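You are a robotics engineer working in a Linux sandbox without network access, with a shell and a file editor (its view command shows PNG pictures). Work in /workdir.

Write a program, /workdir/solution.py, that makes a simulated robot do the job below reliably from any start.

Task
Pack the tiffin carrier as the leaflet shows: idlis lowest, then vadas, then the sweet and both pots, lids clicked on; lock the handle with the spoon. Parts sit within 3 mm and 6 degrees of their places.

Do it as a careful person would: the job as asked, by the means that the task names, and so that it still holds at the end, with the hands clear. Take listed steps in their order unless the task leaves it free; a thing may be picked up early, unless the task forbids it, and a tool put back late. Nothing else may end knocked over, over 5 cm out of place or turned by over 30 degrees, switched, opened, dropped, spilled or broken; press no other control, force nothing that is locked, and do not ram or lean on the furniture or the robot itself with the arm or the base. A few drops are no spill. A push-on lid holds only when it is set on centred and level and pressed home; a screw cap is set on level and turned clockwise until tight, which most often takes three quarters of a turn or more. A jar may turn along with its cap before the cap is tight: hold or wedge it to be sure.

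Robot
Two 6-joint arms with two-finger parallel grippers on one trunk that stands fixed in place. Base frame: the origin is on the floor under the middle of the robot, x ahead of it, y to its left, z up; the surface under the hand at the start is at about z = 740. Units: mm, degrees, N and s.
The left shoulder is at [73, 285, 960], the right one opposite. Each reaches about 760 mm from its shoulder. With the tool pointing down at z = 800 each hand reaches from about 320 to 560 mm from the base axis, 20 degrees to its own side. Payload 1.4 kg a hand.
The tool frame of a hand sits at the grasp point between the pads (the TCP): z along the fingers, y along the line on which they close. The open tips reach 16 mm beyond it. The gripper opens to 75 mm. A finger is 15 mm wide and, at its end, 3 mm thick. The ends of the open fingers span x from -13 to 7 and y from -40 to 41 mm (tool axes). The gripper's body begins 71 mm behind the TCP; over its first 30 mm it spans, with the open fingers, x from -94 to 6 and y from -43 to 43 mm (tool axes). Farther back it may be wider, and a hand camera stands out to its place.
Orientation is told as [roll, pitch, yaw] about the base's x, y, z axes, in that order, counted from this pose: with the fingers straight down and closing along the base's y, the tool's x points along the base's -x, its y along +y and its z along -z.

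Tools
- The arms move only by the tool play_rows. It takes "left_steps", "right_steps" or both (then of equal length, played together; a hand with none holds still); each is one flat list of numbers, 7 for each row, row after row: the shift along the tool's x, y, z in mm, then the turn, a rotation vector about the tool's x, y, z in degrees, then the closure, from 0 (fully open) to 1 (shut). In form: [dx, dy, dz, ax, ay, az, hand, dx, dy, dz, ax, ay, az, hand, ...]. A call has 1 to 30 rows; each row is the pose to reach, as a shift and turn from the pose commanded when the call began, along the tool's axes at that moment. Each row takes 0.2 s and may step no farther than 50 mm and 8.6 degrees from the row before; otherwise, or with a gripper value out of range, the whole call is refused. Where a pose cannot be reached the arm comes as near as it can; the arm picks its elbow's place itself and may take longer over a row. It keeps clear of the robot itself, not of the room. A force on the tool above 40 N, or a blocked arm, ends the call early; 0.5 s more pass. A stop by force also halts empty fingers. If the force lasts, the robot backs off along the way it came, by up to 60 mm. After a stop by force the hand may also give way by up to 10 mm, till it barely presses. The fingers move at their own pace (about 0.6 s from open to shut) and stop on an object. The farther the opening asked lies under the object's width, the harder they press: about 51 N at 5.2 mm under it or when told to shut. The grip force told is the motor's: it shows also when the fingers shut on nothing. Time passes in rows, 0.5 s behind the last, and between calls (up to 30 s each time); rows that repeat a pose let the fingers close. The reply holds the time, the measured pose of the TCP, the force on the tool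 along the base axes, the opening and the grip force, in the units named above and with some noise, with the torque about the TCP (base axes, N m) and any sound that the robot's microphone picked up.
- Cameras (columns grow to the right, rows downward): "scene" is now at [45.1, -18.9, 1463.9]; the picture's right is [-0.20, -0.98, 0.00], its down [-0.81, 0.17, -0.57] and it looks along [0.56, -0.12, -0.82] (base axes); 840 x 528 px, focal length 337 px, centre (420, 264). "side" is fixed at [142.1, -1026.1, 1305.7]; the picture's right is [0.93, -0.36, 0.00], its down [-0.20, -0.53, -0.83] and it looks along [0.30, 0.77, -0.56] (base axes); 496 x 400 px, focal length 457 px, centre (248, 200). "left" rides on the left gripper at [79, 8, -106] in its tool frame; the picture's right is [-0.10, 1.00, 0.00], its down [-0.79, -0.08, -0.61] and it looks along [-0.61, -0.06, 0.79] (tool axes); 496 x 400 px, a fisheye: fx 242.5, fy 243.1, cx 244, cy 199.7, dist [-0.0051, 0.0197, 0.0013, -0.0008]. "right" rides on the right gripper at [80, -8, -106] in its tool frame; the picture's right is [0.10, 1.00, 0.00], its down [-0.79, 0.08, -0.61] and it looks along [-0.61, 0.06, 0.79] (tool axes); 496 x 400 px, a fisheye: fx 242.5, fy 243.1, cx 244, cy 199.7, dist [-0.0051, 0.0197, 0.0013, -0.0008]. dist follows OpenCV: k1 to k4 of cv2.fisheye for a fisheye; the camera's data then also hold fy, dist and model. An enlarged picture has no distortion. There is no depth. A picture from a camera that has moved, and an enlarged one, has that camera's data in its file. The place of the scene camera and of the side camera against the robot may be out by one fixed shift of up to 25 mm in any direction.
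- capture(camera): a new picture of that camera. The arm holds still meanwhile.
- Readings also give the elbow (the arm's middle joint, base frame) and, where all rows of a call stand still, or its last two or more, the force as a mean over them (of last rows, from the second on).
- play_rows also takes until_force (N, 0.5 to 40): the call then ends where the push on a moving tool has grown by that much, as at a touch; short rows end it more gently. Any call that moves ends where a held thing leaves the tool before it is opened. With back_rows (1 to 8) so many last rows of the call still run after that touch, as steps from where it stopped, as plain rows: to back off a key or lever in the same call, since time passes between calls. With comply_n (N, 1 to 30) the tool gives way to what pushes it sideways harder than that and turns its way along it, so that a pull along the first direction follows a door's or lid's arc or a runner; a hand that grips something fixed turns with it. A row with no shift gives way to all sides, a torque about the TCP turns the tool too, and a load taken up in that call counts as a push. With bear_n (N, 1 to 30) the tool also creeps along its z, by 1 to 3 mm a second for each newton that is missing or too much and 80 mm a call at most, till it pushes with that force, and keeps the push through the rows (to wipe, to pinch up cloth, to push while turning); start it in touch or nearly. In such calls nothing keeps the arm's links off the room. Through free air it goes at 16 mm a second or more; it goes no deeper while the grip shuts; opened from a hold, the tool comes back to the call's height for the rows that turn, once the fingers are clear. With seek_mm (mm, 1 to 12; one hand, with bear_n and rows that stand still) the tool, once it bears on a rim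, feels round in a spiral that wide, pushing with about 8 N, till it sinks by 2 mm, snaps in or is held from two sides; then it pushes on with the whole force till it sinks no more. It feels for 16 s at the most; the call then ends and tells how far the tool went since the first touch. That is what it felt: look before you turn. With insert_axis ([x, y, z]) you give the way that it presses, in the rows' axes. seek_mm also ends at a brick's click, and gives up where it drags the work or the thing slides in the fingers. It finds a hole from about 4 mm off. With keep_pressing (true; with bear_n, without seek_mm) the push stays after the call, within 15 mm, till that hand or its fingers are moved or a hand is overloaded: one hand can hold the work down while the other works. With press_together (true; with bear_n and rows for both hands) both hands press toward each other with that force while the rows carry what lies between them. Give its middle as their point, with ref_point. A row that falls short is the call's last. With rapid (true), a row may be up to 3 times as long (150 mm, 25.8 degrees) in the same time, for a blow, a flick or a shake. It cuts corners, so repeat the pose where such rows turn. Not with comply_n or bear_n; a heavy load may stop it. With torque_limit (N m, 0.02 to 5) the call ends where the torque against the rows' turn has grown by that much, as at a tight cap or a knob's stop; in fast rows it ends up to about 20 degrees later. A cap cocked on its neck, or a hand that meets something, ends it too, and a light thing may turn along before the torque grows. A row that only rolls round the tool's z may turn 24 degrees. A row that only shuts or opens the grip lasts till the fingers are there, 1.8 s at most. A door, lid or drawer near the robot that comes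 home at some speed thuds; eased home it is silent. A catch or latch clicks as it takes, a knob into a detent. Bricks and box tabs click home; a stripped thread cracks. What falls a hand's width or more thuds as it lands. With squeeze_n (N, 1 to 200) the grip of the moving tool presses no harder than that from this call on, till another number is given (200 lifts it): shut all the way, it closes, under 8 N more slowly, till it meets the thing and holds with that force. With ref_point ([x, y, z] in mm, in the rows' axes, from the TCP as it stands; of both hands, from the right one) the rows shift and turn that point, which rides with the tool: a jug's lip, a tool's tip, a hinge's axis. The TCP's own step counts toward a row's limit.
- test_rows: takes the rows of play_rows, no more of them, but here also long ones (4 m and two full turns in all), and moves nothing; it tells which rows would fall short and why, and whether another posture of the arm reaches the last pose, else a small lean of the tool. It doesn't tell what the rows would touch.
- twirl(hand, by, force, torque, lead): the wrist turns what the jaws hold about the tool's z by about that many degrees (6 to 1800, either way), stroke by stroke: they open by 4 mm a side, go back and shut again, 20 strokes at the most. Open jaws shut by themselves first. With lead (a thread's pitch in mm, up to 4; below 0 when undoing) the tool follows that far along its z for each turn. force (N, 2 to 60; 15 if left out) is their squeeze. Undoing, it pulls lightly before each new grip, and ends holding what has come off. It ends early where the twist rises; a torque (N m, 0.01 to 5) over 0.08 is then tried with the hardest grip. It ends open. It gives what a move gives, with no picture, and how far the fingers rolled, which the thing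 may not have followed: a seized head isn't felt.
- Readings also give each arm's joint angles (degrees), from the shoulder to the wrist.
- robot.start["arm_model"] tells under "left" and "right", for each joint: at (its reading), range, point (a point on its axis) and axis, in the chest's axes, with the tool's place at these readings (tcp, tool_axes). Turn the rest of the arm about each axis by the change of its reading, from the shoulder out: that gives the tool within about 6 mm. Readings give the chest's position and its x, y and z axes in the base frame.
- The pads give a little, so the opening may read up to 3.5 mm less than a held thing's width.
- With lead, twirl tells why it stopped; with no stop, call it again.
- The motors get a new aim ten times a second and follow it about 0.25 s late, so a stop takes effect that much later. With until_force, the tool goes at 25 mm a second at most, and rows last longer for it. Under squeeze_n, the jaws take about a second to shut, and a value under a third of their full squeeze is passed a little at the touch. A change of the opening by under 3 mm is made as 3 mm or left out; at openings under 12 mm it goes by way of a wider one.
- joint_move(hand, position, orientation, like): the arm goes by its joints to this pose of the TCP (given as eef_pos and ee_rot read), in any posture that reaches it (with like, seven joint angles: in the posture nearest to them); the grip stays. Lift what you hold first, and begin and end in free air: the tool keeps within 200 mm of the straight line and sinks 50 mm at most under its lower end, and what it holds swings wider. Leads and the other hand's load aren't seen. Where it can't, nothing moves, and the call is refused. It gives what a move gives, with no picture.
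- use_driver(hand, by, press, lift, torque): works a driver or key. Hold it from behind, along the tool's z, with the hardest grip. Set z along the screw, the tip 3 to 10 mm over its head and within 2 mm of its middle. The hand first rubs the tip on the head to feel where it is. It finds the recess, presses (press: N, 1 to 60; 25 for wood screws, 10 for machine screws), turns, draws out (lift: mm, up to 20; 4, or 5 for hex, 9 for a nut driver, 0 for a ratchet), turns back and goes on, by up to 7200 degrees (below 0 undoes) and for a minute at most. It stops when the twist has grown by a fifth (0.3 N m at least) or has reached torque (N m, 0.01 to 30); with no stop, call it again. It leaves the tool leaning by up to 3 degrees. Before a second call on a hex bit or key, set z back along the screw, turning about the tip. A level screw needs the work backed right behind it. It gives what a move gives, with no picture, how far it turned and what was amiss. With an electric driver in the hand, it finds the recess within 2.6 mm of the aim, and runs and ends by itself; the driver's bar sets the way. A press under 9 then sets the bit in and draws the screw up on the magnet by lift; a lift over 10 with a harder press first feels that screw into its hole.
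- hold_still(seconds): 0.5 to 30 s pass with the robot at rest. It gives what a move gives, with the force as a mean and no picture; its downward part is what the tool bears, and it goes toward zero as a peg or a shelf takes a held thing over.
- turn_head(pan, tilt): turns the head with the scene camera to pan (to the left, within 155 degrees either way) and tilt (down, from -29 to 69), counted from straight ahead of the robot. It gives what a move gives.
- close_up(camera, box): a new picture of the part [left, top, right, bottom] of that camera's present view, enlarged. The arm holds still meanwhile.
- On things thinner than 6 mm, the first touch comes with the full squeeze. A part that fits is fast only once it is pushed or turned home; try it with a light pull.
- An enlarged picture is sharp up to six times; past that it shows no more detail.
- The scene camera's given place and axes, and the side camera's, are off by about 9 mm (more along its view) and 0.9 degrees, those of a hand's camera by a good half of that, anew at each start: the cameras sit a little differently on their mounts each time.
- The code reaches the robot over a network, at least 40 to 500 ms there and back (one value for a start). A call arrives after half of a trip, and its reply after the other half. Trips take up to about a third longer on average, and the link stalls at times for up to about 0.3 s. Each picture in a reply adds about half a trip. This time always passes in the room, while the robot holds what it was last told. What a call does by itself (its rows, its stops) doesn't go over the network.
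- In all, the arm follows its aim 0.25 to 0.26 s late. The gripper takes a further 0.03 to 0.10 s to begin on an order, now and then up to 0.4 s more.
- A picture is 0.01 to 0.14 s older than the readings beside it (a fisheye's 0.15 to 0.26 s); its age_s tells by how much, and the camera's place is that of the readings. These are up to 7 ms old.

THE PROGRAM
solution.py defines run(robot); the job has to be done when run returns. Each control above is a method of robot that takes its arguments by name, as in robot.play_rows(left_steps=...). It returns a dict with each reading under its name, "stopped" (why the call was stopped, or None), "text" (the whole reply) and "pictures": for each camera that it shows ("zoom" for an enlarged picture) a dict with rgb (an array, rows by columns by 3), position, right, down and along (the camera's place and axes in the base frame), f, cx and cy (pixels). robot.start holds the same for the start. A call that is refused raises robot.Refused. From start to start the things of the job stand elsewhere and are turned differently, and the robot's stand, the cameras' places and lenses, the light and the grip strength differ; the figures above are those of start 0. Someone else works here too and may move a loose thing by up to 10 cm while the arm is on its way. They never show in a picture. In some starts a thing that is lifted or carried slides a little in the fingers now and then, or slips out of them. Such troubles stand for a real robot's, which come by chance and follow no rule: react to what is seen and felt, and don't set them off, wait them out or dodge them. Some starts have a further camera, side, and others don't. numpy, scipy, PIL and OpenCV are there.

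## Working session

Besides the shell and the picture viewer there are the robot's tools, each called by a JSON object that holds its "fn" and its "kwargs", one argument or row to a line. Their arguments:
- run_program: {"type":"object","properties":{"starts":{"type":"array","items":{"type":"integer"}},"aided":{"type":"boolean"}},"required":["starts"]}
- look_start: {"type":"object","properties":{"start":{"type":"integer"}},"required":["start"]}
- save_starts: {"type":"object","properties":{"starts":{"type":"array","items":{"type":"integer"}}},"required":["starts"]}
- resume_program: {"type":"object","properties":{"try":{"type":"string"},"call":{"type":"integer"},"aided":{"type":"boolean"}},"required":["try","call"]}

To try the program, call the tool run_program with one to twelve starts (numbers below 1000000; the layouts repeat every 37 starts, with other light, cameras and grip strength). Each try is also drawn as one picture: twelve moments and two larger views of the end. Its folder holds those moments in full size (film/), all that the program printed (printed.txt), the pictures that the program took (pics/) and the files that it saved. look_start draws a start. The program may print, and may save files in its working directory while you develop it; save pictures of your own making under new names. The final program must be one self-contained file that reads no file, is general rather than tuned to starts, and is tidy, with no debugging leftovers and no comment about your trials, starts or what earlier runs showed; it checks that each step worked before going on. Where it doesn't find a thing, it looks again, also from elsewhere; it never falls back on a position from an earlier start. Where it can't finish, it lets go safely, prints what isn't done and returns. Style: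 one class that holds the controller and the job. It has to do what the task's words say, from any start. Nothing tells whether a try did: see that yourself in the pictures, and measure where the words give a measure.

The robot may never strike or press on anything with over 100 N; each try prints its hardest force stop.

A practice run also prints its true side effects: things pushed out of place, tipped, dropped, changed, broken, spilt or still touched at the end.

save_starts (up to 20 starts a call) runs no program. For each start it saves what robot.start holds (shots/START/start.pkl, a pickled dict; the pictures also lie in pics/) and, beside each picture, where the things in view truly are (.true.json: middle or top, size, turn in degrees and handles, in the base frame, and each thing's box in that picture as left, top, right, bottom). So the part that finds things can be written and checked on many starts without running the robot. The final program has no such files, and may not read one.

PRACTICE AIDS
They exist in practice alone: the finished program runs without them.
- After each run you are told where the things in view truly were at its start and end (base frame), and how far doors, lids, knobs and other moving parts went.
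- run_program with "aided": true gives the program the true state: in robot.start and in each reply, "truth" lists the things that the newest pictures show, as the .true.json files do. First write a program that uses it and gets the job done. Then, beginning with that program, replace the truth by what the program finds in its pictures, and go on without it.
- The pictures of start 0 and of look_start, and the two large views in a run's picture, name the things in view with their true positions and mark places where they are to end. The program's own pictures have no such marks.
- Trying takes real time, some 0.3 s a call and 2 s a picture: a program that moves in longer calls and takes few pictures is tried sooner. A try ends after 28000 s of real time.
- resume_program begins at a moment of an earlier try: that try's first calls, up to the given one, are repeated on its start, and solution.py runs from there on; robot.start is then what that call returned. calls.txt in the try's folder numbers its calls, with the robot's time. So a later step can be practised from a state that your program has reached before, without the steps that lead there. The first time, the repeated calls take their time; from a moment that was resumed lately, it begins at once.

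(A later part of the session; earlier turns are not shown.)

```bash
cd /workdir; cat src/d_match.py src/e_survey.py src/f_world.py
```

```text
# ---------------------------------------------------------------- matching outlines to pictures

def smoothed(picture):
    return dict(picture, image=cv2.GaussianBlur(picture["rgb"].astype(np.float32), (0, 0), 0.8))


def outline_points(shape, eye, count):
    """Points on a shape's outline as seen from eye: places, tangents, outward ways, tones, weights."""
    edges = shape.edges
    facing = (unit(eye - edges[:, :3]) * edges[:, 9:12]).sum(1)
    rows = [edges[(facing > 0.1) | ~edges[:, 9:12].any(1)]]
    for corners, tone, weight in shape.bodies:
        rays = corners - eye
        sight = unit(rays.mean(0))
        across = unit(np.cross(sight, (0.3, 0.5, 0.1)))
        flat = np.c_[rays @ across, rays @ np.cross(sight, across)] / np.maximum(rays @ sight, 1)[:, None]
        ring = corners[cv2.convexHull((flat * 1000).astype(np.float32), returnPoints=False)[:, 0]]
        ends = np.roll(ring, -1, axis=0)
        outward = unit(np.cross(ends - ring, ring - eye))
        outward *= np.sign(((ring - corners.mean(0)) * outward).sum(1))[:, None]
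        rows.append(np.c_[ring, ends, outward, np.tile(np.r_[0, 0, 0, tone, weight], (len(ring), 1))])
    rows = np.vstack(rows)
    if not len(rows):
        return np.zeros((0, 13))
    ways = rows[:, 3:6] - rows[:, :3]
    lengths = np.linalg.norm(np.cross(ways, unit(rows[:, :3] - eye)), axis=1) * rows[:, 15] + 1e-6
    total = np.cumsum(lengths)
    at = (np.arange(count) + 0.5) / count * total[-1]
    i = np.searchsorted(total, at)
    share = 1 - (total[i] - at) / lengths[i]
    return np.c_[rows[i, :3] + share[:, None] * ways[i], unit(ways[i]), rows[i, 6:9], rows[i, 12:]]


def hidden(eye, points, solids):
    """Which points lie behind one of the solids (an array of half-space sets)."""
    if not len(solids) or not len(points):
        return np.zeros(len(points), bool)
    rays = points - eye
    slope = solids[..., :3] @ rays.T
    slope[np.abs(slope) < 1e-9] = 1e-9
    cut = -(solids[..., :3] @ eye + solids[..., 3])[..., None] / slope
    enters = np.where(slope < 0, cut, 0).max(1)
    leaves = np.where(slope > 0, cut, 1).min(1)
    return (np.minimum(leaves, 1 - 3 / np.linalg.norm(rays, axis=1)) > enters).any(0)


def outline_in_view(lens, shape, T, solids, count):
    """The visible outline of a shape at pose T in the camera's axes; solids are in these axes too."""
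    rows = outline_points(shape, inverse(T)[:3, 3], count)
    points = moved(T, rows[:, :3])
    pixels = project(lens, points)
    height, width = lens["rgb"].shape[:2]
    seen = (pixels > 3).all(1) & (pixels < (width - 3, height - 3)).all(1) & (points[:, 2] > 15)
    if lens.get("model") == "fisheye":
        seen &= np.hypot(pixels[:, 0] - lens["cx"], pixels[:, 1] - lens["cy"]) < 1.08 * lens["f"]
    seen[seen] = ~hidden(np.zeros(3), points[seen], solids)
    rows, points, pixels = rows[seen], points[seen], pixels[seen]
    slopes = np.stack([project(lens, points + 0.01 * axis) - pixels for axis in T[:3, :3].T], 2) * 100
    tangents = unit(np.einsum("nij,nj->ni", slopes, rows[:, 3:6]))
    normals = tangents[:, ::-1] * [1, -1]
    normals *= np.where(np.einsum("ni,nij,nj->n", normals, slopes, rows[:, 6:9]) < 0, -1, 1)[:, None]
    motion = np.concatenate([slopes, np.cross(rows[:, None, :3], slopes) * DEG], 2)
    return SimpleNamespace(points=rows[:, :3], pixels=pixels, normals=normals, tangents=tangents,
                           tones=rows[:, 9:12], motion=motion, share=len(rows) / count,
                           jacobian=np.einsum("ni,nij->nj", normals, motion),
                           scale=lens["f"] / np.linalg.norm(points, axis=1).mean() if len(rows) else 1.0)


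def contrast(fall, tones):
    """How strongly the colour falls off in the expected way; fall is (n, m, 3)."""
    return np.where(tones.any(1)[:, None], np.einsum("nmc,nc->nm", fall, tones),
                    0.5 * np.linalg.norm(fall, axis=2))


def edge_candidates(image, line, reach, keep=4):
    """For each outline point the best edges along its normal: their offsets and strengths."""
    offsets = np.arange(-reach - 2, reach + 3.0)
    rays = line.pixels[:, None] + offsets[None, :, None] * line.normals[:, None]
    profile = sum(sample(image, rays + k * line.tangents[:, None]) for k in (-1.5, 0, 1.5)) / 3
    g = contrast(-np.gradient(profile, axis=1), line.tones)
    before, here, after = g[:, 1:-3], g[:, 2:-2], g[:, 3:-1]
    peak = (here >= before) & (here > after) & (here > 0.8)
    strength = np.where(peak, here ** 2 / (here ** 2 + 12.0), 0)
    fine = offsets[2:-2] + np.where(peak, 0.5 * (after - before) / np.maximum(2 * here - before - after, 1e-6), 0)
    best = np.argsort(-strength * (1.5 - np.abs(fine) / (reach + 1)), axis=1)[:, :keep]
    return np.take_along_axis(fine, best, 1), np.take_along_axis(strength, best, 1)


def likely_shifts(image, line, spread, keep):
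    """Shifts of the whole outline in the picture, within three sigmas, where it fits best."""
    reach = 3 * np.sqrt(np.linalg.eigvalsh(spread)[-1])
    step = max(1.5, reach / 16)
    steps = np.arange(-np.ceil(reach / step), np.ceil(reach / step) + 1) * step
    shifts = np.stack(np.meshgrid(steps, steps), 2).reshape(-1, 2)
    smooth = cv2.GaussianBlur(image, (0, 0), 0.4 * step)
    pick = slice(None, None, max(1, len(line.pixels) // 90))
    at, across = line.pixels[pick, None] + shifts, 0.6 * step * line.normals[pick, None]
    g = np.maximum(contrast(sample(smooth, at - across) - sample(smooth, at + across), line.tones[pick]), 0)
    score = (g / (g + 12)).mean(0) - 0.006 * np.einsum("ni,ij,nj->n", shifts, np.linalg.inv(spread), shifts)
    grid = score.reshape(len(steps), -1)
    peaks = np.flatnonzero(grid == ndimage.maximum_filter(grid, 3))
    peaks = peaks[np.argsort(-score[peaks])][:keep]
    return shifts[peaks], step


def refine(lens, shape, T, prior, solids, change, width, count):
    """Fits a small change of the pose T to the edges, from a first guess that is good to width pixels.

    A seventh unknown lets the whole outline grow a little, as glare and shade make it do.
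    """
    stiffness = np.linalg.inv(np.pad(prior, (0, 1)) + np.diag([0] * 6 + [shape.growth ** 2]))
    change = np.r_[change, 0]
    for stage in range(3):
        line = outline_in_view(lens, shape, T @ from_vector(change), solids, count)
        if len(line.pixels) < 12:
            return None
        finest = max(0.7, 0.22 * line.scale)
        width = max(width, finest)
        offsets, strengths = edge_candidates(lens["image"], line, int(2.5 * width + 3))
        noise = (0.4 + 0.16 * line.scale) ** 2 * max(1, len(offsets) / 16)
        start, J = change * ([1] * 6 + [0]), np.c_[line.jacobian, np.full(len(offsets), line.scale)]
        for sigma in np.geomspace(width, finest if stage == 2 else max(finest, width / 2.5), 7):
            misses = offsets - (J @ (change - start))[:, None]
            odds = strengths * np.exp(-0.5 * (misses / sigma) ** 2)
            shares = odds / (odds.sum(1, keepdims=True) + 0.15)
            H = (J.T * shares.sum(1)) @ J / noise
            change = change + np.linalg.solve(H + stiffness, J.T @ (shares * misses).sum(1) / noise - stiffness @ change)
        width = sigma
    support = (strengths * np.exp(-0.5 * (misses / (1.5 * finest)) ** 2)).max(1)
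    return SimpleNamespace(change=change[:6], score=support.mean(), line=line, support=support,
                           information=H[:6, :6] - np.outer(H[6, :6], H[6, :6]) / (H[6, 6] + stiffness[6, 6]),
                           surprise=change @ stiffness @ change)


def glance(lens, shape, T):
    """How well a shape fits just as it is posed."""
    line = outline_in_view(lens, shape, T, (), 220)
    if len(line.pixels) < 12:
        return 0.0
    offsets, strengths = edge_candidates(lens["image"], line, int(3 * line.scale) + 2)
    return (strengths * np.exp(-0.5 * (offsets / (0.5 + line.scale)) ** 2)).max(1).mean()


def match(lens, shape, T, prior, solids, count=220):
    """The best fit of a shape near the pose T (camera's axes), given that pose's covariance."""
    line = outline_in_view(lens, shape, T, solids, count)
    if len(line.pixels) < 12:
        return None
    motion = line.motion.mean(0)
    spread = motion @ prior @ motion.T + 0.5 * np.eye(2)
    gain = prior @ motion.T @ np.linalg.inv(spread)
    rest = np.einsum("ni,ij,nj->n", line.jacobian, prior - gain @ motion @ prior, line.jacobian)
    shifts, step = likely_shifts(lens["image"], line, spread, 3)
    width = min(np.sqrt(rest.mean() + 0.5 * step ** 2), 14)
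    fits = [refine(lens, shape, T, prior, solids, gain @ shift, width, count) for shift in shifts]
    return max(filter(None, fits), key=lambda fit: fit.score - 0.006 * fit.surprise, default=None)


# ---------------------------------------------------------------- finding things in the head camera's picture

TABLE_COLOUR = np.array([128.0, 84.0, 64.0])
PALETTE = (("table", (128, 84, 64)), ("table", (84, 58, 44)), ("steel", (205, 208, 195)), ("steel", (140, 142, 126)),
           ("steel", (165, 150, 130)), ("black", (36, 35, 32)), ("black", (58, 58, 54)), ("blue", (52, 106, 190)),
           ("green", (62, 128, 58)), ("chutney", (78, 104, 46)), ("orange", (236, 160, 52)), ("orange", (205, 132, 36)),
           ("fried", (160, 92, 40)), ("fried", (178, 120, 66)))
ALIKE = {"green": ("green", "chutney"), "chutney": ("green", "chutney")}


def hues(rgb):
    """Colours as hue first and brightness second."""
    return np.log(np.asarray(rgb, np.float32) + 6) @ np.float32([[1, 0, 0], [-1, -1, 0.4], [0, 1, 0]])


class PlanView:
    """A picture of the table, sorted into colours and redrawn from straight above."""
    CELL, LOW, HIGH = 3.0, np.array([150.0, -900.0]), np.array([1050.0, 560.0])

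    def __init__(self, lens, camera):
        self.lens, self.camera = lens, camera
        self.cells = np.stack(np.meshgrid(*map(np.arange, self.LOW, self.HIGH, [self.CELL] * 2), indexing="ij"), -1)
        middle = (np.abs(self.cells - [520, -150]) < [180, 420]).all(-1)
        table = np.median(self.redrawn(lens["image"], 0)[middle], axis=0)
        colours = hues(lens["image"] * (TABLE_COLOUR / np.maximum(table, 1)))
        self.nearest = np.linalg.norm(colours[:, :, None] - hues([rgb for _, rgb in PALETTE]), axis=3).argmin(2)
        labels, _ = ndimage.label(ndimage.binary_opening(self.layer("table", 0) > 0.5, iterations=2))
        top = np.argwhere(labels == np.bincount(labels[middle], minlength=2)[1:].argmax() + 1)[:, ::-1]
        self.top = np.zeros(middle.shape, np.uint8)
        if len(top):
            cv2.fillConvexPoly(self.top, cv2.convexHull(top.astype(np.int32)), 1)

    def redrawn(self, image, height):
        points = np.c_[self.cells.reshape(-1, 2), np.full(self.cells[..., 0].size, TABLE + height)]
        pixels = project(self.lens, moved(inverse(self.camera), points)).reshape(self.cells.shape)
        return cv2.remap(image, (pixels - 0.5).astype(np.float32), None, cv2.INTER_LINEAR)

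    def layer(self, colour, height):
        wanted = np.array([name in ALIKE.get(colour, (colour,)) for name, _ in PALETTE], np.float32)
        return self.redrawn(wanted[self.nearest], height)

    def space(self, things, edge=True):
        """A function that tells how far points lie from these things and from the table's edge."""
        free = self.top.copy() if edge else np.ones_like(self.top)
        for thing in things:
            corners = (moved(thing.pose, thing.shape.footprint)[:, :2] - self.LOW)[:, ::-1] / self.CELL
            cv2.fillConvexPoly(free, corners.round().astype(np.int32), 0)
        distance = cv2.distanceTransform(free, cv2.DIST_L2, 5) * self.CELL
        return lambda points: ndimage.map_coordinates(
            distance, ((np.atleast_2d(points)[:, :2] - self.LOW) / self.CELL).T, order=1)

    def stencil(self, mark, yaw):
        """Weights that count a colour inside a mark's patches and against it round them."""
        half = int(max(np.hypot(*patch[:, :2].T).max() for patch in mark.patches) / self.CELL) + 7
        inside, ignored = np.zeros((2,) + (2 * half + 1,) * 2, np.uint8)
        for canvas, patches in ((inside, mark.patches), (ignored, mark.ignored)):
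            for patch in patches:
                corners = (patch @ turn(2, yaw).T)[:, 1::-1] / self.CELL + half
                cv2.fillConvexPoly(canvas, (corners * 16).round().astype(np.int32), 1, shift=4)
        away = cv2.distanceTransform(1 - inside, cv2.DIST_L2, 3) * self.CELL
        ring = (away > 5) & (away < 16) & (ignored == 0)
        return (inside / inside.sum() - ring / ring.sum()).astype(np.float32)

    def candidates(self, mark, count):
        """The places where a mark fits best, as (score, pose on the table)."""
        layer = self.layer(mark.colour, mark.height)
        best, best_yaw = np.zeros_like(layer), np.zeros_like(layer)
        for yaw in mark.yaws:
            scores = cv2.filter2D(layer, -1, self.stencil(mark, yaw), borderType=cv2.BORDER_CONSTANT)
            best, best_yaw = np.maximum(best, scores), np.where(scores > best, yaw, best_yaw)
        best *= cv2.distanceTransform(np.pad(self.top, 1), cv2.DIST_L2, 3)[1:-1, 1:-1] * self.CELL > mark.inland
        peaks = np.argwhere((best == ndimage.maximum_filter(best, 13)) & (best > 0.25))
        found = []
        for cell in sorted(map(tuple, peaks), key=lambda cell: -best[cell]):
            if len(found) < count and all(np.linalg.norm(self.cells[cell] - T[:2, 3]) > 35 for _, T in found):
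                found.append((best[cell], pose(np.r_[self.cells[cell], TABLE], yaw=best_yaw[cell])))
        return found


def best_turn(lens, shape, T):
    """The turn about its own axis with which a shape at T (camera's axes) fits best, and the gain by it."""
    yaws = np.arange(0, shape.period, 3.0)
    scores = [glance(lens, shape, T @ pose(yaw=yaw)) for yaw in yaws]
    return wrap(yaws[np.argmax(scores)], shape.period), max(scores) - scores[0]


def recognise(lens, camera, shape, T):
    """Tries a shape at about this pose in an enlarged picture; returns how well it fits, and its pose."""
    for turned in (0.1, 4.0) if shape.spun else (4.0,):
        fit = match(lens, shape, inverse(camera) @ T, np.diag(np.square([6, 6, 7, 0.6, 0.6, turned])), ())
        if fit is None:
            return 0.0, T
        T = T @ from_vector(fit.change)
        if turned < 1:
            T = T @ pose(yaw=best_turn(lens, shape, inverse(camera) @ T)[0])
    return fit.score - 0.01 * (fit.change[2] / 7) ** 2, T


# ---------------------------------------------------------------- what is known, and how well

class Body:
    """Something with a pose that is known against its parent (None: the robot's base)."""
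    size = 6

    def __init__(self, local, parent=None, kind=None):
        self.local, self.parent, self.kind, self.shape = local, parent, kind, SHAPES.get(kind)
        self.slots = None

    @property
    def pose(self):
        return self.local if self.parent is None else self.parent.pose @ self.local

    @property
    def position(self):
        return self.pose[:3, 3]

    def motions(self):
        return twists(self.pose)

    def correct(self, change):
        self.local = self.local @ from_vector(change)


class Arm(Body):
    """A tool whose joints are off their readings by a lasting and a passing error each."""
    size = 12
    OFFSET = np.array([1.0, 2.2, 2.4, 2.7, 1.5, 2.0])
    PLAY = np.array([0.15, 0.15, 0.12, 0.2, 0.2, 0.15])
    PLAY_RANGE, PLAY_STROKE = 150.0, 30.0

    def __init__(self, shoulder):
        super().__init__(np.eye(4), shoulder)
        self.errors, self.read, self.gap = np.zeros(12), np.zeros(6), FULL_GAP

    @property
    def offsets(self):
        return self.errors[:6] + self.errors[6:]

    def motions(self):
        _, points, axes = arm_chain(self.read + self.offsets)
        return twists(self.parent.pose) @ np.tile(np.c_[np.cross(points, axes) * DEG, axes].T, 2)

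    def correct(self, change=0.0):
        self.errors += change
        self.local = arm_chain(self.read + self.offsets)[0]


class Estimate:
    """One Kalman filter over the arms' errors, the cameras' mounts and the poses of all things."""

    def __init__(self):
        self.bodies, self.covariance = [], np.zeros((0, 0))

    def add(self, body, sigmas):
        body.slots = slice(len(self.covariance), len(self.covariance) + body.size)
        self.covariance = np.pad(self.covariance, (0, body.size))
        self.bodies.append(body)
        self.loosen(body, sigmas)
        return body

    def loosen(self, body, sigmas):
        self.covariance[body.slots, body.slots] += np.diag(np.square(sigmas, dtype=float))

    def jacobian(self, body, against):
        """How the state moves a body against another one, in the first body's axes."""
        J = np.zeros((6, len(self.covariance)))
        for link, sign in ((body, 1), (against, -1)):
            while link is not None:
                J[:, link.slots] += sign * link.motions()
                link = link.parent
        return twists(inverse(body.pose)) @ J

    def spread(self, body, against):
        J = self.jacobian(body, against)
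        return J @ self.covariance @ J.T + 1e-6 * np.eye(6)

    def update(self, body, against, change, information):
        """Takes in that the body's pose against the other is best changed so, by this much evidence."""
        link, spread = self.covariance @ self.jacobian(body, against).T, self.spread(body, against)
        step = link @ np.linalg.solve(spread, change)
        self.covariance -= link @ np.linalg.solve(np.eye(6) + information @ spread, information) @ link.T
        self.covariance = (self.covariance + self.covariance.T) / 2
        for each in self.bodies:
            each.correct(step[each.slots])

    def constrain(self, body, against, local, sigmas):
        """Takes in that the body has about this pose against the other."""
        information, spread = np.diag(1 / np.square(sigmas, dtype=float)), self.spread(body, against)
        miss = to_vector(inverse(body.pose) @ (local if against is None else against.pose @ local))
        self.update(body, against, np.linalg.solve(np.eye(6) + spread @ information, spread @ information @ miss),
                    information)

    def transform(self, slots, rows):
        self.covariance[slots] = rows @ self.covariance
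        self.covariance[:, slots] = self.covariance @ rows.T

    def put(self, body, local, sigmas, parent=None):
        """Forgets what was known of the body and starts anew from this pose."""
        self.covariance[body.slots] = self.covariance[:, body.slots] = 0
        body.local, body.parent = local, parent
        self.loosen(body, sigmas)

    def rename(self, body, symmetry):
        """Counts a symmetric body's pose from other axes."""
        self.transform(body.slots, twists(inverse(symmetry)) @ np.eye(len(self.covariance))[body.slots])
        body.local = body.local @ symmetry

    def attach(self, body, parent):
        """From now on the body moves with this parent."""
        self.transform(body.slots, self.jacobian(body, parent))
        body.local, body.parent = body.pose if parent is None else inverse(parent.pose) @ body.pose, parent

    def move_arm(self, arm, read):
        """New joint readings: the farther the joints went, the more their passing errors change."""
        keep = np.exp(-np.abs(read - arm.read).sum() / arm.PLAY_RANGE - np.abs(read - arm.read) / arm.PLAY_STROKE)
        keep = np.r_[np.ones(6), keep]
        self.transform(arm.slots, np.eye(len(self.covariance))[arm.slots] * keep[:, None])
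        self.loosen(arm, np.r_[np.zeros(6), arm.PLAY] * np.sqrt(1 - keep ** 2))
        arm.read, arm.errors = read, arm.errors * keep
        arm.correct()
```

```bash
cd /workdir; cat src/g_control.py src/h_look.py
```

```text
# ---------------------------------------------------------------- the robot and its job

class Trouble(Exception):
    """A step did not work."""


def raised(T, height):
    return shifted(T, height * UP)


def turns_of(shape):
    """The turns after which a shape looks the same."""
    return [pose(yaw=yaw) for yaw in np.arange(0, 360, shape.period or 10)]


class TiffinPacker:
    PARKED = {"left": [70, -10, 105, 70, 0, 0], "right": [-85, -10, 105, 70, 0, 0]}
    HEAD_POSES = ((-15, 55), (-38, 58), (8, 58))
    FREE = 1e3

    def __init__(self, robot):
        self.robot, self.world, self.things, self.buried = robot, Estimate(), [], set()
        self.arms, self.cameras, self.lenses, self.mounts, self.command = {}, {}, {}, {}, {}
        self.held = dict.fromkeys(HANDS)
        self.closure = dict.fromkeys(HANDS, 0.0)
        self.lead = {hand: np.zeros(6) for hand in HANDS}
        self.fields = DistanceField(FINGER, 1.5), DistanceField(PALM + CAMERA_ARM, 3.0)
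        self.reply, self.view, self.tins = robot.start, None, []
        self.frame, self.frame_place, self.current, self.fallen = None, None, None, None
        for hand in HANDS:
            shoulder = self.world.add(Body(pose(SHOULDER[hand])), [10, 5, 5, 0.5, 0.8, 0.2])
            self.arms[hand] = self.world.add(Arm(shoulder), np.r_[Arm.OFFSET, Arm.PLAY])
            self.lenses[hand], self.command[hand] = robot.start["pictures"][hand], self.reading(hand)
            self.mounts[hand] = inverse(self.reading(hand)) @ camera_pose(self.lenses[hand])
            self.cameras[hand] = self.world.add(Body(self.mounts[hand], self.arms[hand]), [6, 6, 6, 0.45, 0.45, 0.45])
        self.cameras["scene"] = self.world.add(Body(np.eye(4)), np.ones(6))
        self.take_in(robot.start)

    # ------------------------------------------------------------ moving

    def reading(self, hand):
        R = Rotation.from_euler("xyz", self.reply[hand + "_ee_rot"], degrees=True).as_matrix()
        return pose(self.reply[hand + "_eef_pos"], R @ TOOL_DOWN)

    def take_in(self, reply):
        self.reply = reply
        for hand, arm in self.arms.items():
            self.world.move_arm(arm, joints_for(shifted(self.reading(hand), -SHOULDER[hand])))
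            arm.gap = reply[hand + "_finger_gap"]

    def joints(self, hand, T):
        """What the joints read when the tool truly is at T."""
        arm = self.arms[hand]
        return joints_for(inverse(arm.parent.pose) @ T) - arm.offsets

    def play(self, hand, path, **options):
        """Moves the tool through true poses, one row for each; returns whether it ran to the end."""
        aims = []
        for T in path:
            q = np.clip(self.joints(hand, T) + self.lead[hand], JOINT_LOW - 2, JOINT_HIGH + 2)
            aim, last = shifted(arm_chain(q)[0], SHOULDER[hand]), aims[-1] if aims else self.command[hand]
            count = steps_between(last, aim, 45, 8)
            aims += [blend(last, aim, (i + 1) / count) for i in range(count)]
        for first in range(0, len(aims), 20):
            rows = [np.r_[to_vector(inverse(self.command[hand]) @ aim), self.closure[hand]]
                    for aim in aims[first:first + 20]]
            self.take_in(self.robot.play_rows(**{hand + "_steps": np.ravel(rows).tolist()}, **options))
            self.command[hand] = aims[first + len(rows) - 1]
            if self.reply["stopped"] or "bear_n" in options:
                self.command[hand], self.lead[hand] = self.reading(hand), np.zeros(6)
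            self.check_hold(hand)
            if self.reply["stopped"]:
                return False
        return True

    def check_hold(self, hand):
        thing = self.held[hand]
        if thing is not None and (self.arms[hand].gap < thing.shape.least_gap or self.reply[hand + "_finger_force"] < 0.6
                                  or "left the tool" in (self.reply["stopped"] or "")):
            self.let_go(hand)
            self.fallen = hand, thing
            raise Trouble(f"the {thing.kind} slipped out of the fingers")

    def glide(self, hand, T, step=12.0, **options):
        """Moves in a straight line, by so many millimetres a row."""
        start = self.arms[hand].pose
        count = steps_between(start, T, step, 4)
        return self.play(hand, [blend(start, T, (i + 1) / count) for i in range(count)], **options)

    def miss(self, hand, T):
        way = to_vector(inverse(self.arms[hand].pose) @ T)
        return np.hypot(np.linalg.norm(way[:3]), np.linalg.norm(way[3:]))

    def settle(self, hand, T, within=0.8, tries=6):
        """The soft joints stop short; lets the command lead until the tool is there or is held back."""
        arm, lead = self.arms[hand], self.lead[hand].copy()
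        for _ in range(tries):
            miss = self.miss(hand, T)
            if miss < within:
                break
            self.lead[hand] += min(0.6, 3 / miss) * (self.joints(hand, T) - arm.read)
            self.play(hand, [T])
            against = unit(arm.position - T[:3, 3]) @ self.reply[hand + "_wrist_force"]
            if against > 6 and self.miss(hand, T) > max(miss - 0.7, 2.5):
                self.lead[hand] = lead
                break
        return self.miss(hand, T)

    def feel(self, hand, T, step=4.0):
        """Goes straight to a pose, giving up at a firm touch; returns whether it got there."""
        for _ in range(3):
            miss = self.miss(hand, T)
            if self.glide(hand, T, step, until_force=7):
                break
            if self.miss(hand, T) > max(miss - 1.5, 3.5):
                return False
        return self.settle(hand, T, 2, 4) < 3.5

    def reach(self, hand, T, within=0.8, step=8.0, tries=6):
        if self.miss(hand, T) > 3:
            self.glide(hand, T, step)
        return self.settle(hand, T, within, tries)

    def set_gap(self, hand, gap, **options):
        """Works the fingers while the arm's command stays as it is."""
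        self.closure[hand] = float(np.clip(1 - gap / FULL_GAP, 0, 1))
        self.take_in(self.robot.play_rows(**{hand + "_steps": ([0.0] * 6 + [self.closure[hand]]) * 2}, **options))

    def let_go(self, hand):
        thing, self.held[hand] = self.held[hand], None
        if thing is not None:
            self.world.attach(thing, None)

    # ------------------------------------------------------------ keeping clear

    def links(self, hand, q):
        """Balls that cover the forearm and the wrist: their middles and radii."""
        arm = self.arms[hand]
        _, (_, _, elbow, pitch, wrist, _), axes = arm_chain(q + arm.offsets)
        middles = np.vstack([np.linspace(elbow, pitch, 7), wrist, wrist + 65 * axes[4]])
        return moved(arm.parent.pose, middles), np.array([50] * 7 + [42, 45])

    def things_skin(self, without=(), near=None):
        """Points on the things that stand about."""
        points = np.vstack([np.zeros((0, 3))] + [
            moved(thing.pose, thing.shape.skin) for thing in self.things if thing not in without
            and thing not in self.held.values() and (thing not in self.buried or thing.kind == "tin")])
        return points if near is None else points[np.linalg.norm((points - near)[:, :2], axis=1) < 330]

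    def obstacles(self, hand):
        """Points on all that the hand must not touch, the other arm and its load included."""
        other = HANDS[hand == "left"]
        middles, radii = self.links(other, self.arms[other].read)
        load = self.held[other]
        return np.vstack([self.things_skin(), (middles[:, None] + radii[:, None, None] * BALL).reshape(-1, 3),
                          moved(self.arms[other].pose, GRIPPER_SKIN)] + ([moved(load.pose, load.shape.skin)] if load else []))

    def clearance(self, hand, T, gap, points, own=None, floor=-np.inf):
        """The least room round the arm in mm, with nearness to a joint's stop counted in.

        own are points that only the fingers may touch. Stops early once the room is under floor.
        """
        q = self.joints(hand, T)
        corners = moved(T, gripper_corners(gap))
        heights = corners[:, 2] - TABLE
        room = min(3 * (joint_margin(q) - 1), 30 * heights[:48].min(), heights[48:].min() - 2,
                   np.hypot(*(corners - SHOULDER[hand])[:, :2].T).min() - 100)
        if room <= max(floor, 0):
            return room
        local = moved(inverse(T), points)
        room = min(room, self.fields[0].nearest(np.c_[local[:, 0], np.abs(local[:, 1]) - gap / 2, local[:, 2]]))
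        if room <= floor:
            return room
        if own is not None:
            points, local = np.vstack([points, own]), np.vstack([local, moved(inverse(T), own)])
        middles, radii = self.links(hand, q)
        tall = points[points[:, 2] > (middles[:, 2] - radii).min() - 30][::2]
        return min(room, self.fields[1].nearest(local) - 1,
                   (cdist(middles, tall).min(1, initial=self.FREE) - radii).min())

    def room_along(self, hand, poses, gap, points, own=None, floor=-np.inf):
        room = np.inf
        for T in poses:
            room = min(room, self.clearance(hand, T, gap, points, own, floor))
            if room <= floor:
                break
        return room

    def routes(self, hand, goal):
        """Ways to a goal, the short ones first, as lists of poses about 20 mm or 5 degrees apart."""
        shoulder = self.arms[hand].parent.position
        start, end = (to_polar(shifted(T, -shoulder)) for T in (self.arms[hand].pose, goal))

        def within_reach(v, height, radius=np.inf):
            v = np.r_[v[0], min(v[1], radius), max(v[2], height), v[3:]]
            while v[1] > 250 and self.joints(hand, shifted(from_polar(v), shoulder))[2] < JOINT_LOW[2] + 3:
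                v[1] -= 8
            return v

        top = max(start[2], end[2])
        corners = [[]] + [[within_reach(start, top + rise), within_reach(end, top + rise)] for rise in (0, 40, 90)]
        for height, radius in product((-60, 10, 55, 110), (np.inf, 380, 300)):
            corners.append([within_reach(start, height), within_reach(start, height, radius),
                            within_reach(end, height, radius), within_reach(end, height)])
        for vias in corners:
            path = []
            for a, b in zip([start] + vias, vias + [end]):
                count = max(steps_between(from_polar(a), from_polar(b), 20, 5), int(np.abs(b - a)[[0, 3]].max() / 5))
                path += list(np.linspace(a, b, count + 1)[1:]) if np.abs(b - a).max() > 0.01 else []
            yield [shifted(from_polar(v), shoulder) for v in path or [end]]

    def travel(self, hand, goal):
        """Goes to a pose by a way that keeps the hand and its load clear of everything."""
        arm, load, points = self.arms[hand], self.held[hand], self.obstacles(hand)
        tree = cKDTree(points)

        def room(T):
            free = self.clearance(hand, T, arm.gap, points)
            if load is None or free < 0:
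                return free
            skin = moved(T @ load.local, load.shape.skin[::1 + len(load.shape.skin) // 200])
            return min(free, tree.query(skin, distance_upper_bound=40)[0].min() - 1, skin[:, 2].min() - TABLE)

        def lowest(T):
            return min(T[2, 3] - 15, np.inf if load is None else (T @ load.local)[2, 3]) - TABLE

        ends = [(T[:3, 3], room(T), lowest(T)) for T in (arm.pose, goal)]
        best, best_spare = None, -16.0
        for path in self.routes(hand, goal):
            spare = np.inf
            for T in path:
                away = [np.linalg.norm(T[:3, 3] - at) for at, _, _ in ends]
                need = min([22] + [min(0.7 * end[1], end[1]) - 1.5 + 0.1 * way for way, end in zip(away, ends)])
                height = min([62] + [end[2] - 3 + 0.4 * way for way, end in zip(away, ends)])
                free = room(T)
                spare = min(spare, free - need if free > min(need, 0.5) else -np.inf, 0.15 * (lowest(T) - height))
                if spare <= best_spare:
                    break
            if spare > best_spare:
                best, best_spare = path, spare
            if spare >= 0:
                break
        if best is None:
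            raise Trouble(f"no clear way for the {hand} arm")
        if load is not None and len(best) > 2:
            best = [blend(arm.pose, best[0], 0.4)] + best[:-1] + [blend(best[-2], best[-1], 0.6), best[-1]]
        self.lead[hand] *= 0.5
        if not self.play(hand, best + best[-1:]):
            raise Trouble(f"the {hand} arm was stopped on its way: {self.reply['stopped']}")

    def park(self, hand):
        arm = self.arms[hand]
        if np.abs(arm.read - self.PARKED[hand]).max() > 6:
            self.travel(hand, arm.parent.pose @ arm_chain(self.PARKED[hand] + arm.offsets)[0])

    def make_way(self, hand):
        """Takes the other arm out of this one's room."""
        self.park(HANDS[hand == "left"])

    # ------------------------------------------------------------ looking

    def picture(self, camera, centre=None, half=0.0):
        """A whole picture, or one enlarged to half millimetres round a point."""
        if centre is None:
            lens = self.robot.capture(camera=camera)["pictures"][camera]
        else:
            whole, point = self.lenses[camera], moved(inverse(self.cameras[camera].pose), centre)
            size = np.array(whole["rgb"].shape[1::-1], float)
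            reach = np.clip(half * whole["f"] / np.linalg.norm(point), size[1] / 12, 0.36 * size[1])
            reach = reach * np.array([size[0] / size[1] if camera == "scene" else 1, 1])
            middle = np.clip(project(whole, point)[0], reach + 1, size - reach - 1)
            lens = self.robot.close_up(camera=camera, box=np.r_[middle - reach, middle + reach].tolist())["pictures"]["zoom"]
        if camera in HANDS:
            read = camera_pose(lens) @ inverse(self.mounts[camera])
            self.world.move_arm(self.arms[camera], joints_for(shifted(read, -SHOULDER[camera])))
        return smoothed(lens)

    def screens(self, camera):
        """The solids that can hide things, in a camera's axes."""
        into = inverse(self.cameras[camera].pose)
        planes = [moved_planes(into @ arm.pose, gripper_planes(arm.gap)) for arm in self.arms.values()]
        planes += [moved_planes(into @ thing.pose, thing.shape.planes) for thing in self.things
                   if thing not in self.buried and np.linalg.norm(thing.position - self.cameras[camera].position) < (
                       2000 if camera == "scene" else 520)]
        return np.concatenate(planes)

    def measure(self, camera, lens, body, shape, screens, least=0.42):
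        """Matches one shape in a picture and takes in the result, if it is convincing.

        Where a thing fits poorly, tries whether it has been nudged or has slid in the fingers.
        """
        eye = self.cameras[camera]

        def attempt():
            fit = match(lens, shape, inverse(eye.pose) @ body.pose, self.world.spread(body, eye), screens)
            return fit if fit and fit.line.share > 0.22 and fit.score > least and fit.surprise < 36 else None

        best = attempt()
        if body.kind and (best is None or best.score < 0.62 or best.surprise > 14):
            known = self.world.covariance.copy()
            self.world.loosen(self.frame if body in self.tins else body,
                              [5, 5, 4, 4, 4, 5] if body in self.held.values() else [6, 6, 0.2, 0.1, 0.1, 5])
            wider = attempt()
            if wider and wider.score > (max(best.score + 0.08 * (best.surprise < 14), 0.5) if best else 0.55):
                best = wider
            else:
                self.world.covariance = known
        if best:
            self.world.update(body, eye, best.change, best.information)
        return best

    def look(self, camera, things, centre=None, half=0.0):
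        """Takes a picture and measures these things in it, in turn; returns those that were found."""
        lens, screens = self.picture(camera, centre, half), self.screens(camera)
        return [thing for thing in things if self.measure(camera, lens, thing, thing.shape, screens)]

    def look_at(self, camera, thing):
        """Looks closely at one thing; returns whether it is there."""
        middle = moved(thing.pose, 0.5 * thing.shape.height * UP)
        doubt = np.sqrt(np.trace(self.world.spread(thing, self.cameras[camera])[:3, :3]))
        half = np.hypot(thing.shape.radius, 0.5 * thing.shape.height) + 22 + 2 * doubt
        lens, screens = self.picture(camera, middle, half), self.screens(camera)
        if not self.measure(camera, lens, thing, thing.shape, screens):
            return False
        if thing.shape.spun and thing.parent is None:
            yaw, gain = best_turn(lens, thing.shape, inverse(self.cameras[camera].pose) @ thing.pose)
            if abs(yaw) > 5 and gain > 0.06:
                self.world.rename(thing, pose(yaw=yaw))
                self.world.loosen(thing, [2, 2, 0, 0, 0, 3])
                self.measure(camera, lens, thing, thing.shape, screens)
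        return True

    def loose(self, *kinds):
        """The things of these kinds that are not yet packed."""
        return [thing for thing in self.things if thing.kind in kinds and thing.parent is None]

    def rest_on(self, thing, support, height, within=0.3):
        """Takes in that a thing stands level at this height on the table (None) or on another thing."""
        local = thing.pose if support is None else inverse(support.pose) @ thing.pose
        self.world.constrain(thing, support, pose(np.r_[local[:2, 3], height], yaw=heading(local[:, 0])),
                             [self.FREE, self.FREE, within, within / 2, within / 2, self.FREE])

    def turn_head(self, pan, tilt):
        self.take_in(self.robot.turn_head(pan=pan, tilt=tilt))
        self.lenses["scene"] = self.picture("scene")
        self.world.put(self.cameras["scene"], camera_pose(self.lenses["scene"]), [14, 14, 14, 0.8, 0.8, 0.8])

    def sightings(self, kinds):
        """Finds things of these kinds on the table, each place once, the surest first: kind, pose, picture."""
        eye = self.cameras["scene"].pose
        self.view = PlanView(self.picture("scene"), eye)
        zooms, trials = [], []
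        for kind in kinds:
            shape = SHAPES[kind]
            spare = 5 - shape.count if kind in ("tin", "lid", "frame") else 3 * (kind in ("handle", "spoon"))
            for score, T in self.view.candidates(shape.mark, shape.count + spare):
                if not shape.grips:
                    trials.append((2 + score, kind, T, None))
                    continue
                T = raised(T, {"spoon": 11, "idli": 4, "vada": 4}.get(kind, 0))
                middle = moved(T, shape.mark.height * UP)
                zoom = next((lens for at, lens in zooms if np.linalg.norm(project(lens, moved(inverse(eye), middle))
                                                                        - at) < 120), None)
                if zoom is None:
                    zoom = self.picture("scene", middle, 200)
                    zooms.append((project(zoom, moved(inverse(eye), middle)), zoom))
                fit, T = recognise(zoom, eye, shape, T)
                if fit > 0.4 and not (self.tins and np.linalg.norm((T[:3, 3] - self.frame.position)[:2]) < 75):
                    trials.append((fit + 0.3 * score, kind, T, zoom))
        found = []
        for _, kind, T, zoom in sorted(trials, key=lambda trial: -trial[0]):
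            room = SHAPES[kind].count - sum(thing.kind == kind and thing.parent is not None for thing in self.things)
            sight = unit(T[:3, 3] + SHAPES[kind].mark.height * UP - eye[:3, 3])
            if sum(kind == other[0] for other in found) < room and all(
                    np.linalg.norm(sight - other[3]) > 0.025 or not (zoom and other[2]) for other in found):
                found.append((kind, T, zoom, sight))
        return [each[:3] for each in found]

    def survey(self, kinds):
        """Brings the list of things up to date with the head camera; returns the things it saw."""
        for hand in HANDS:
            self.park(hand)
        eye, seen = self.cameras["scene"], []
        sightings = self.sightings(kinds)
        apart = lambda thing, T: np.linalg.norm((thing.position - T[:3, 3])[:2])
        for kind, T, zoom in sorted(sightings, key=lambda s: min((apart(t, s[1]) for t in self.loose(s[0])), default=0)):
            known = [thing for thing in self.loose(kind) if thing not in seen]
            thing = min(known, key=lambda thing: apart(thing, T), default=None)
            if thing is None:
                thing = self.world.add(Body(T, kind=kind), np.ones(6))
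                self.things.append(thing)
            seen.append(thing)
            if known and zoom is None:
                continue
            self.world.put(thing, inverse(eye.pose) @ T, [8, 8, 8, 2, 2, 3], eye)
            self.world.attach(thing, None)
            self.stand(thing)
            if zoom is not None:
                self.measure("scene", zoom, thing, thing.shape, ())
        return seen

    def stand(self, thing):
        """Takes in at what height a loose thing stands: on the table, on the tray or on the spoon's rest."""
        height = 0.0
        for below in self.loose("tray", "rest"):
            local = moved(inverse(below.pose), thing.position)
            if below is not thing and (np.abs(local[:2]) < below.shape.footprint[:, :2].max(0)).all():
                height = {"tray": 4.0, "rest": 11.0}[below.kind]
        if thing.kind == "spoon" and not self.loose("rest"):
            height = 11.0
        self.rest_on(thing, None, TABLE + height, 0.6 if height else 0.25)

    def find_all(self):
        """Finds every thing of the job, from other places of the head if need be."""
        kinds = sorted((kind for kind, shape in SHAPES.items() if shape.count), key=lambda kind: bool(SHAPES[kind].grips))
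        for pan, tilt in self.HEAD_POSES:
            self.turn_head(pan, tilt)
            self.survey(kinds)
            missing = [kind for kind in kinds if len(self.loose(kind)) < SHAPES[kind].count]
            if not missing:
                self.frame = self.loose("frame")[0]
                rest = self.world.add(Body(self.loose("spoon")[0].pose @ pose((17, 0, -11)), kind="rest"), np.zeros(6))
                self.things.append(rest)
                return
        raise Trouble("did not find: " + ", ".join(missing))

    def find_again(self, thing):
        alike = ("tin", "lid") if self.tins else ("tin", "lid", "frame")
        kinds = alike if thing.kind in alike else (thing.kind,)
        for attempt, (pan, tilt) in enumerate(self.HEAD_POSES):
            if attempt:
                self.turn_head(pan, tilt)
            if thing in self.survey(kinds):
                return
        raise Trouble(f"lost the {thing.kind}")

    def find_stack(self):
        """Finds the frame with its tins again, should it have been moved."""
        for hand in HANDS:
            self.park(hand)
        top = ([self.tins[-1]] + [thing for thing in self.things if thing.kind == "lid" and thing.parent])[-1]
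        for doubt in (0, 30):
            self.world.loosen(self.frame, [doubt, doubt, 0, 0, 0, 0])
            if self.look_at("scene", top) and self.look_at("scene", self.frame):
                return
        raise Trouble("lost the carrier")

    def viewpoint(self, hand, centre, ways, distances, avoid=np.zeros((0, 3))):
        """The tool pose with most room from which the camera sees a point along one of these ways."""
        points, mount, options = np.vstack([self.obstacles(hand), avoid]), self.cameras[hand].local, []
        azimuth = heading(centre - SHOULDER[hand])
        for way, distance, off_axis, yaw in product(ways, distances, (6, 18), range(-90, 91, 15)):
            sight, across = turn(1, -off_axis) @ UP, along(azimuth + yaw + 90)
            R = Rotation.align_vectors([unit(way), across], [sight, (0, 1, 0)], [np.inf, 1])[0].as_matrix()
            T = pose(centre - distance * unit(way) - R @ mount[:3, 3], R)
            options.append((0.03 * abs(yaw) + 0.02 * distance + 0.01 * self.miss(hand, T), T))
        best, best_value = None, -np.inf
        for cost, T in sorted(options, key=lambda option: option[0]):
            room = min(self.clearance(hand, T, self.arms[hand].gap, points), 25) if 25 - cost > best_value else 0
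            if room > 8 and room - cost > best_value:
                best, best_value = T, room - cost
        if best is None:
            raise Trouble(f"no place for the {hand} camera to look from")
        return best

    def calibrate(self, hand):
        """Learns how the camera sits on the hand and how far the joints are off their readings."""
        arm, inward = self.arms[hand], -20 if hand == "left" else 10
        self.make_way(hand)
        for i, (swing, yaw, tilt, side) in enumerate(((0, 0, 8, 0), (0, 60, 20, 0), (0, -60, 5, 0), (10, 0, 30, 20))):
            polar = [inward + swing, 340 + 3 * tilt, 35, yaw, tilt, side]
            self.travel(hand, shifted(from_polar(polar), SHOULDER[hand]))
            if i < 3:
                self.set_gap(hand, (18, 45, 72)[i])
                lens = self.picture(hand, moved(arm.pose, [-8, 0, -5]), 30 + 0.8 * arm.gap)
                self.measure(hand, lens, arm, finger_outline(arm.gap), (), least=0.5)
            near = [thing for thing in self.things if thing.shape.grips
                    and np.linalg.norm(thing.position - self.cameras[hand].position) < 520]
            rank = {"tin": 0, "lid": 0, "cap": 1, "laddoo": 1, "frame": 1, "handle": 2}
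            self.look(hand, sorted(near, key=lambda thing: rank.get(thing.kind, 3)))
```

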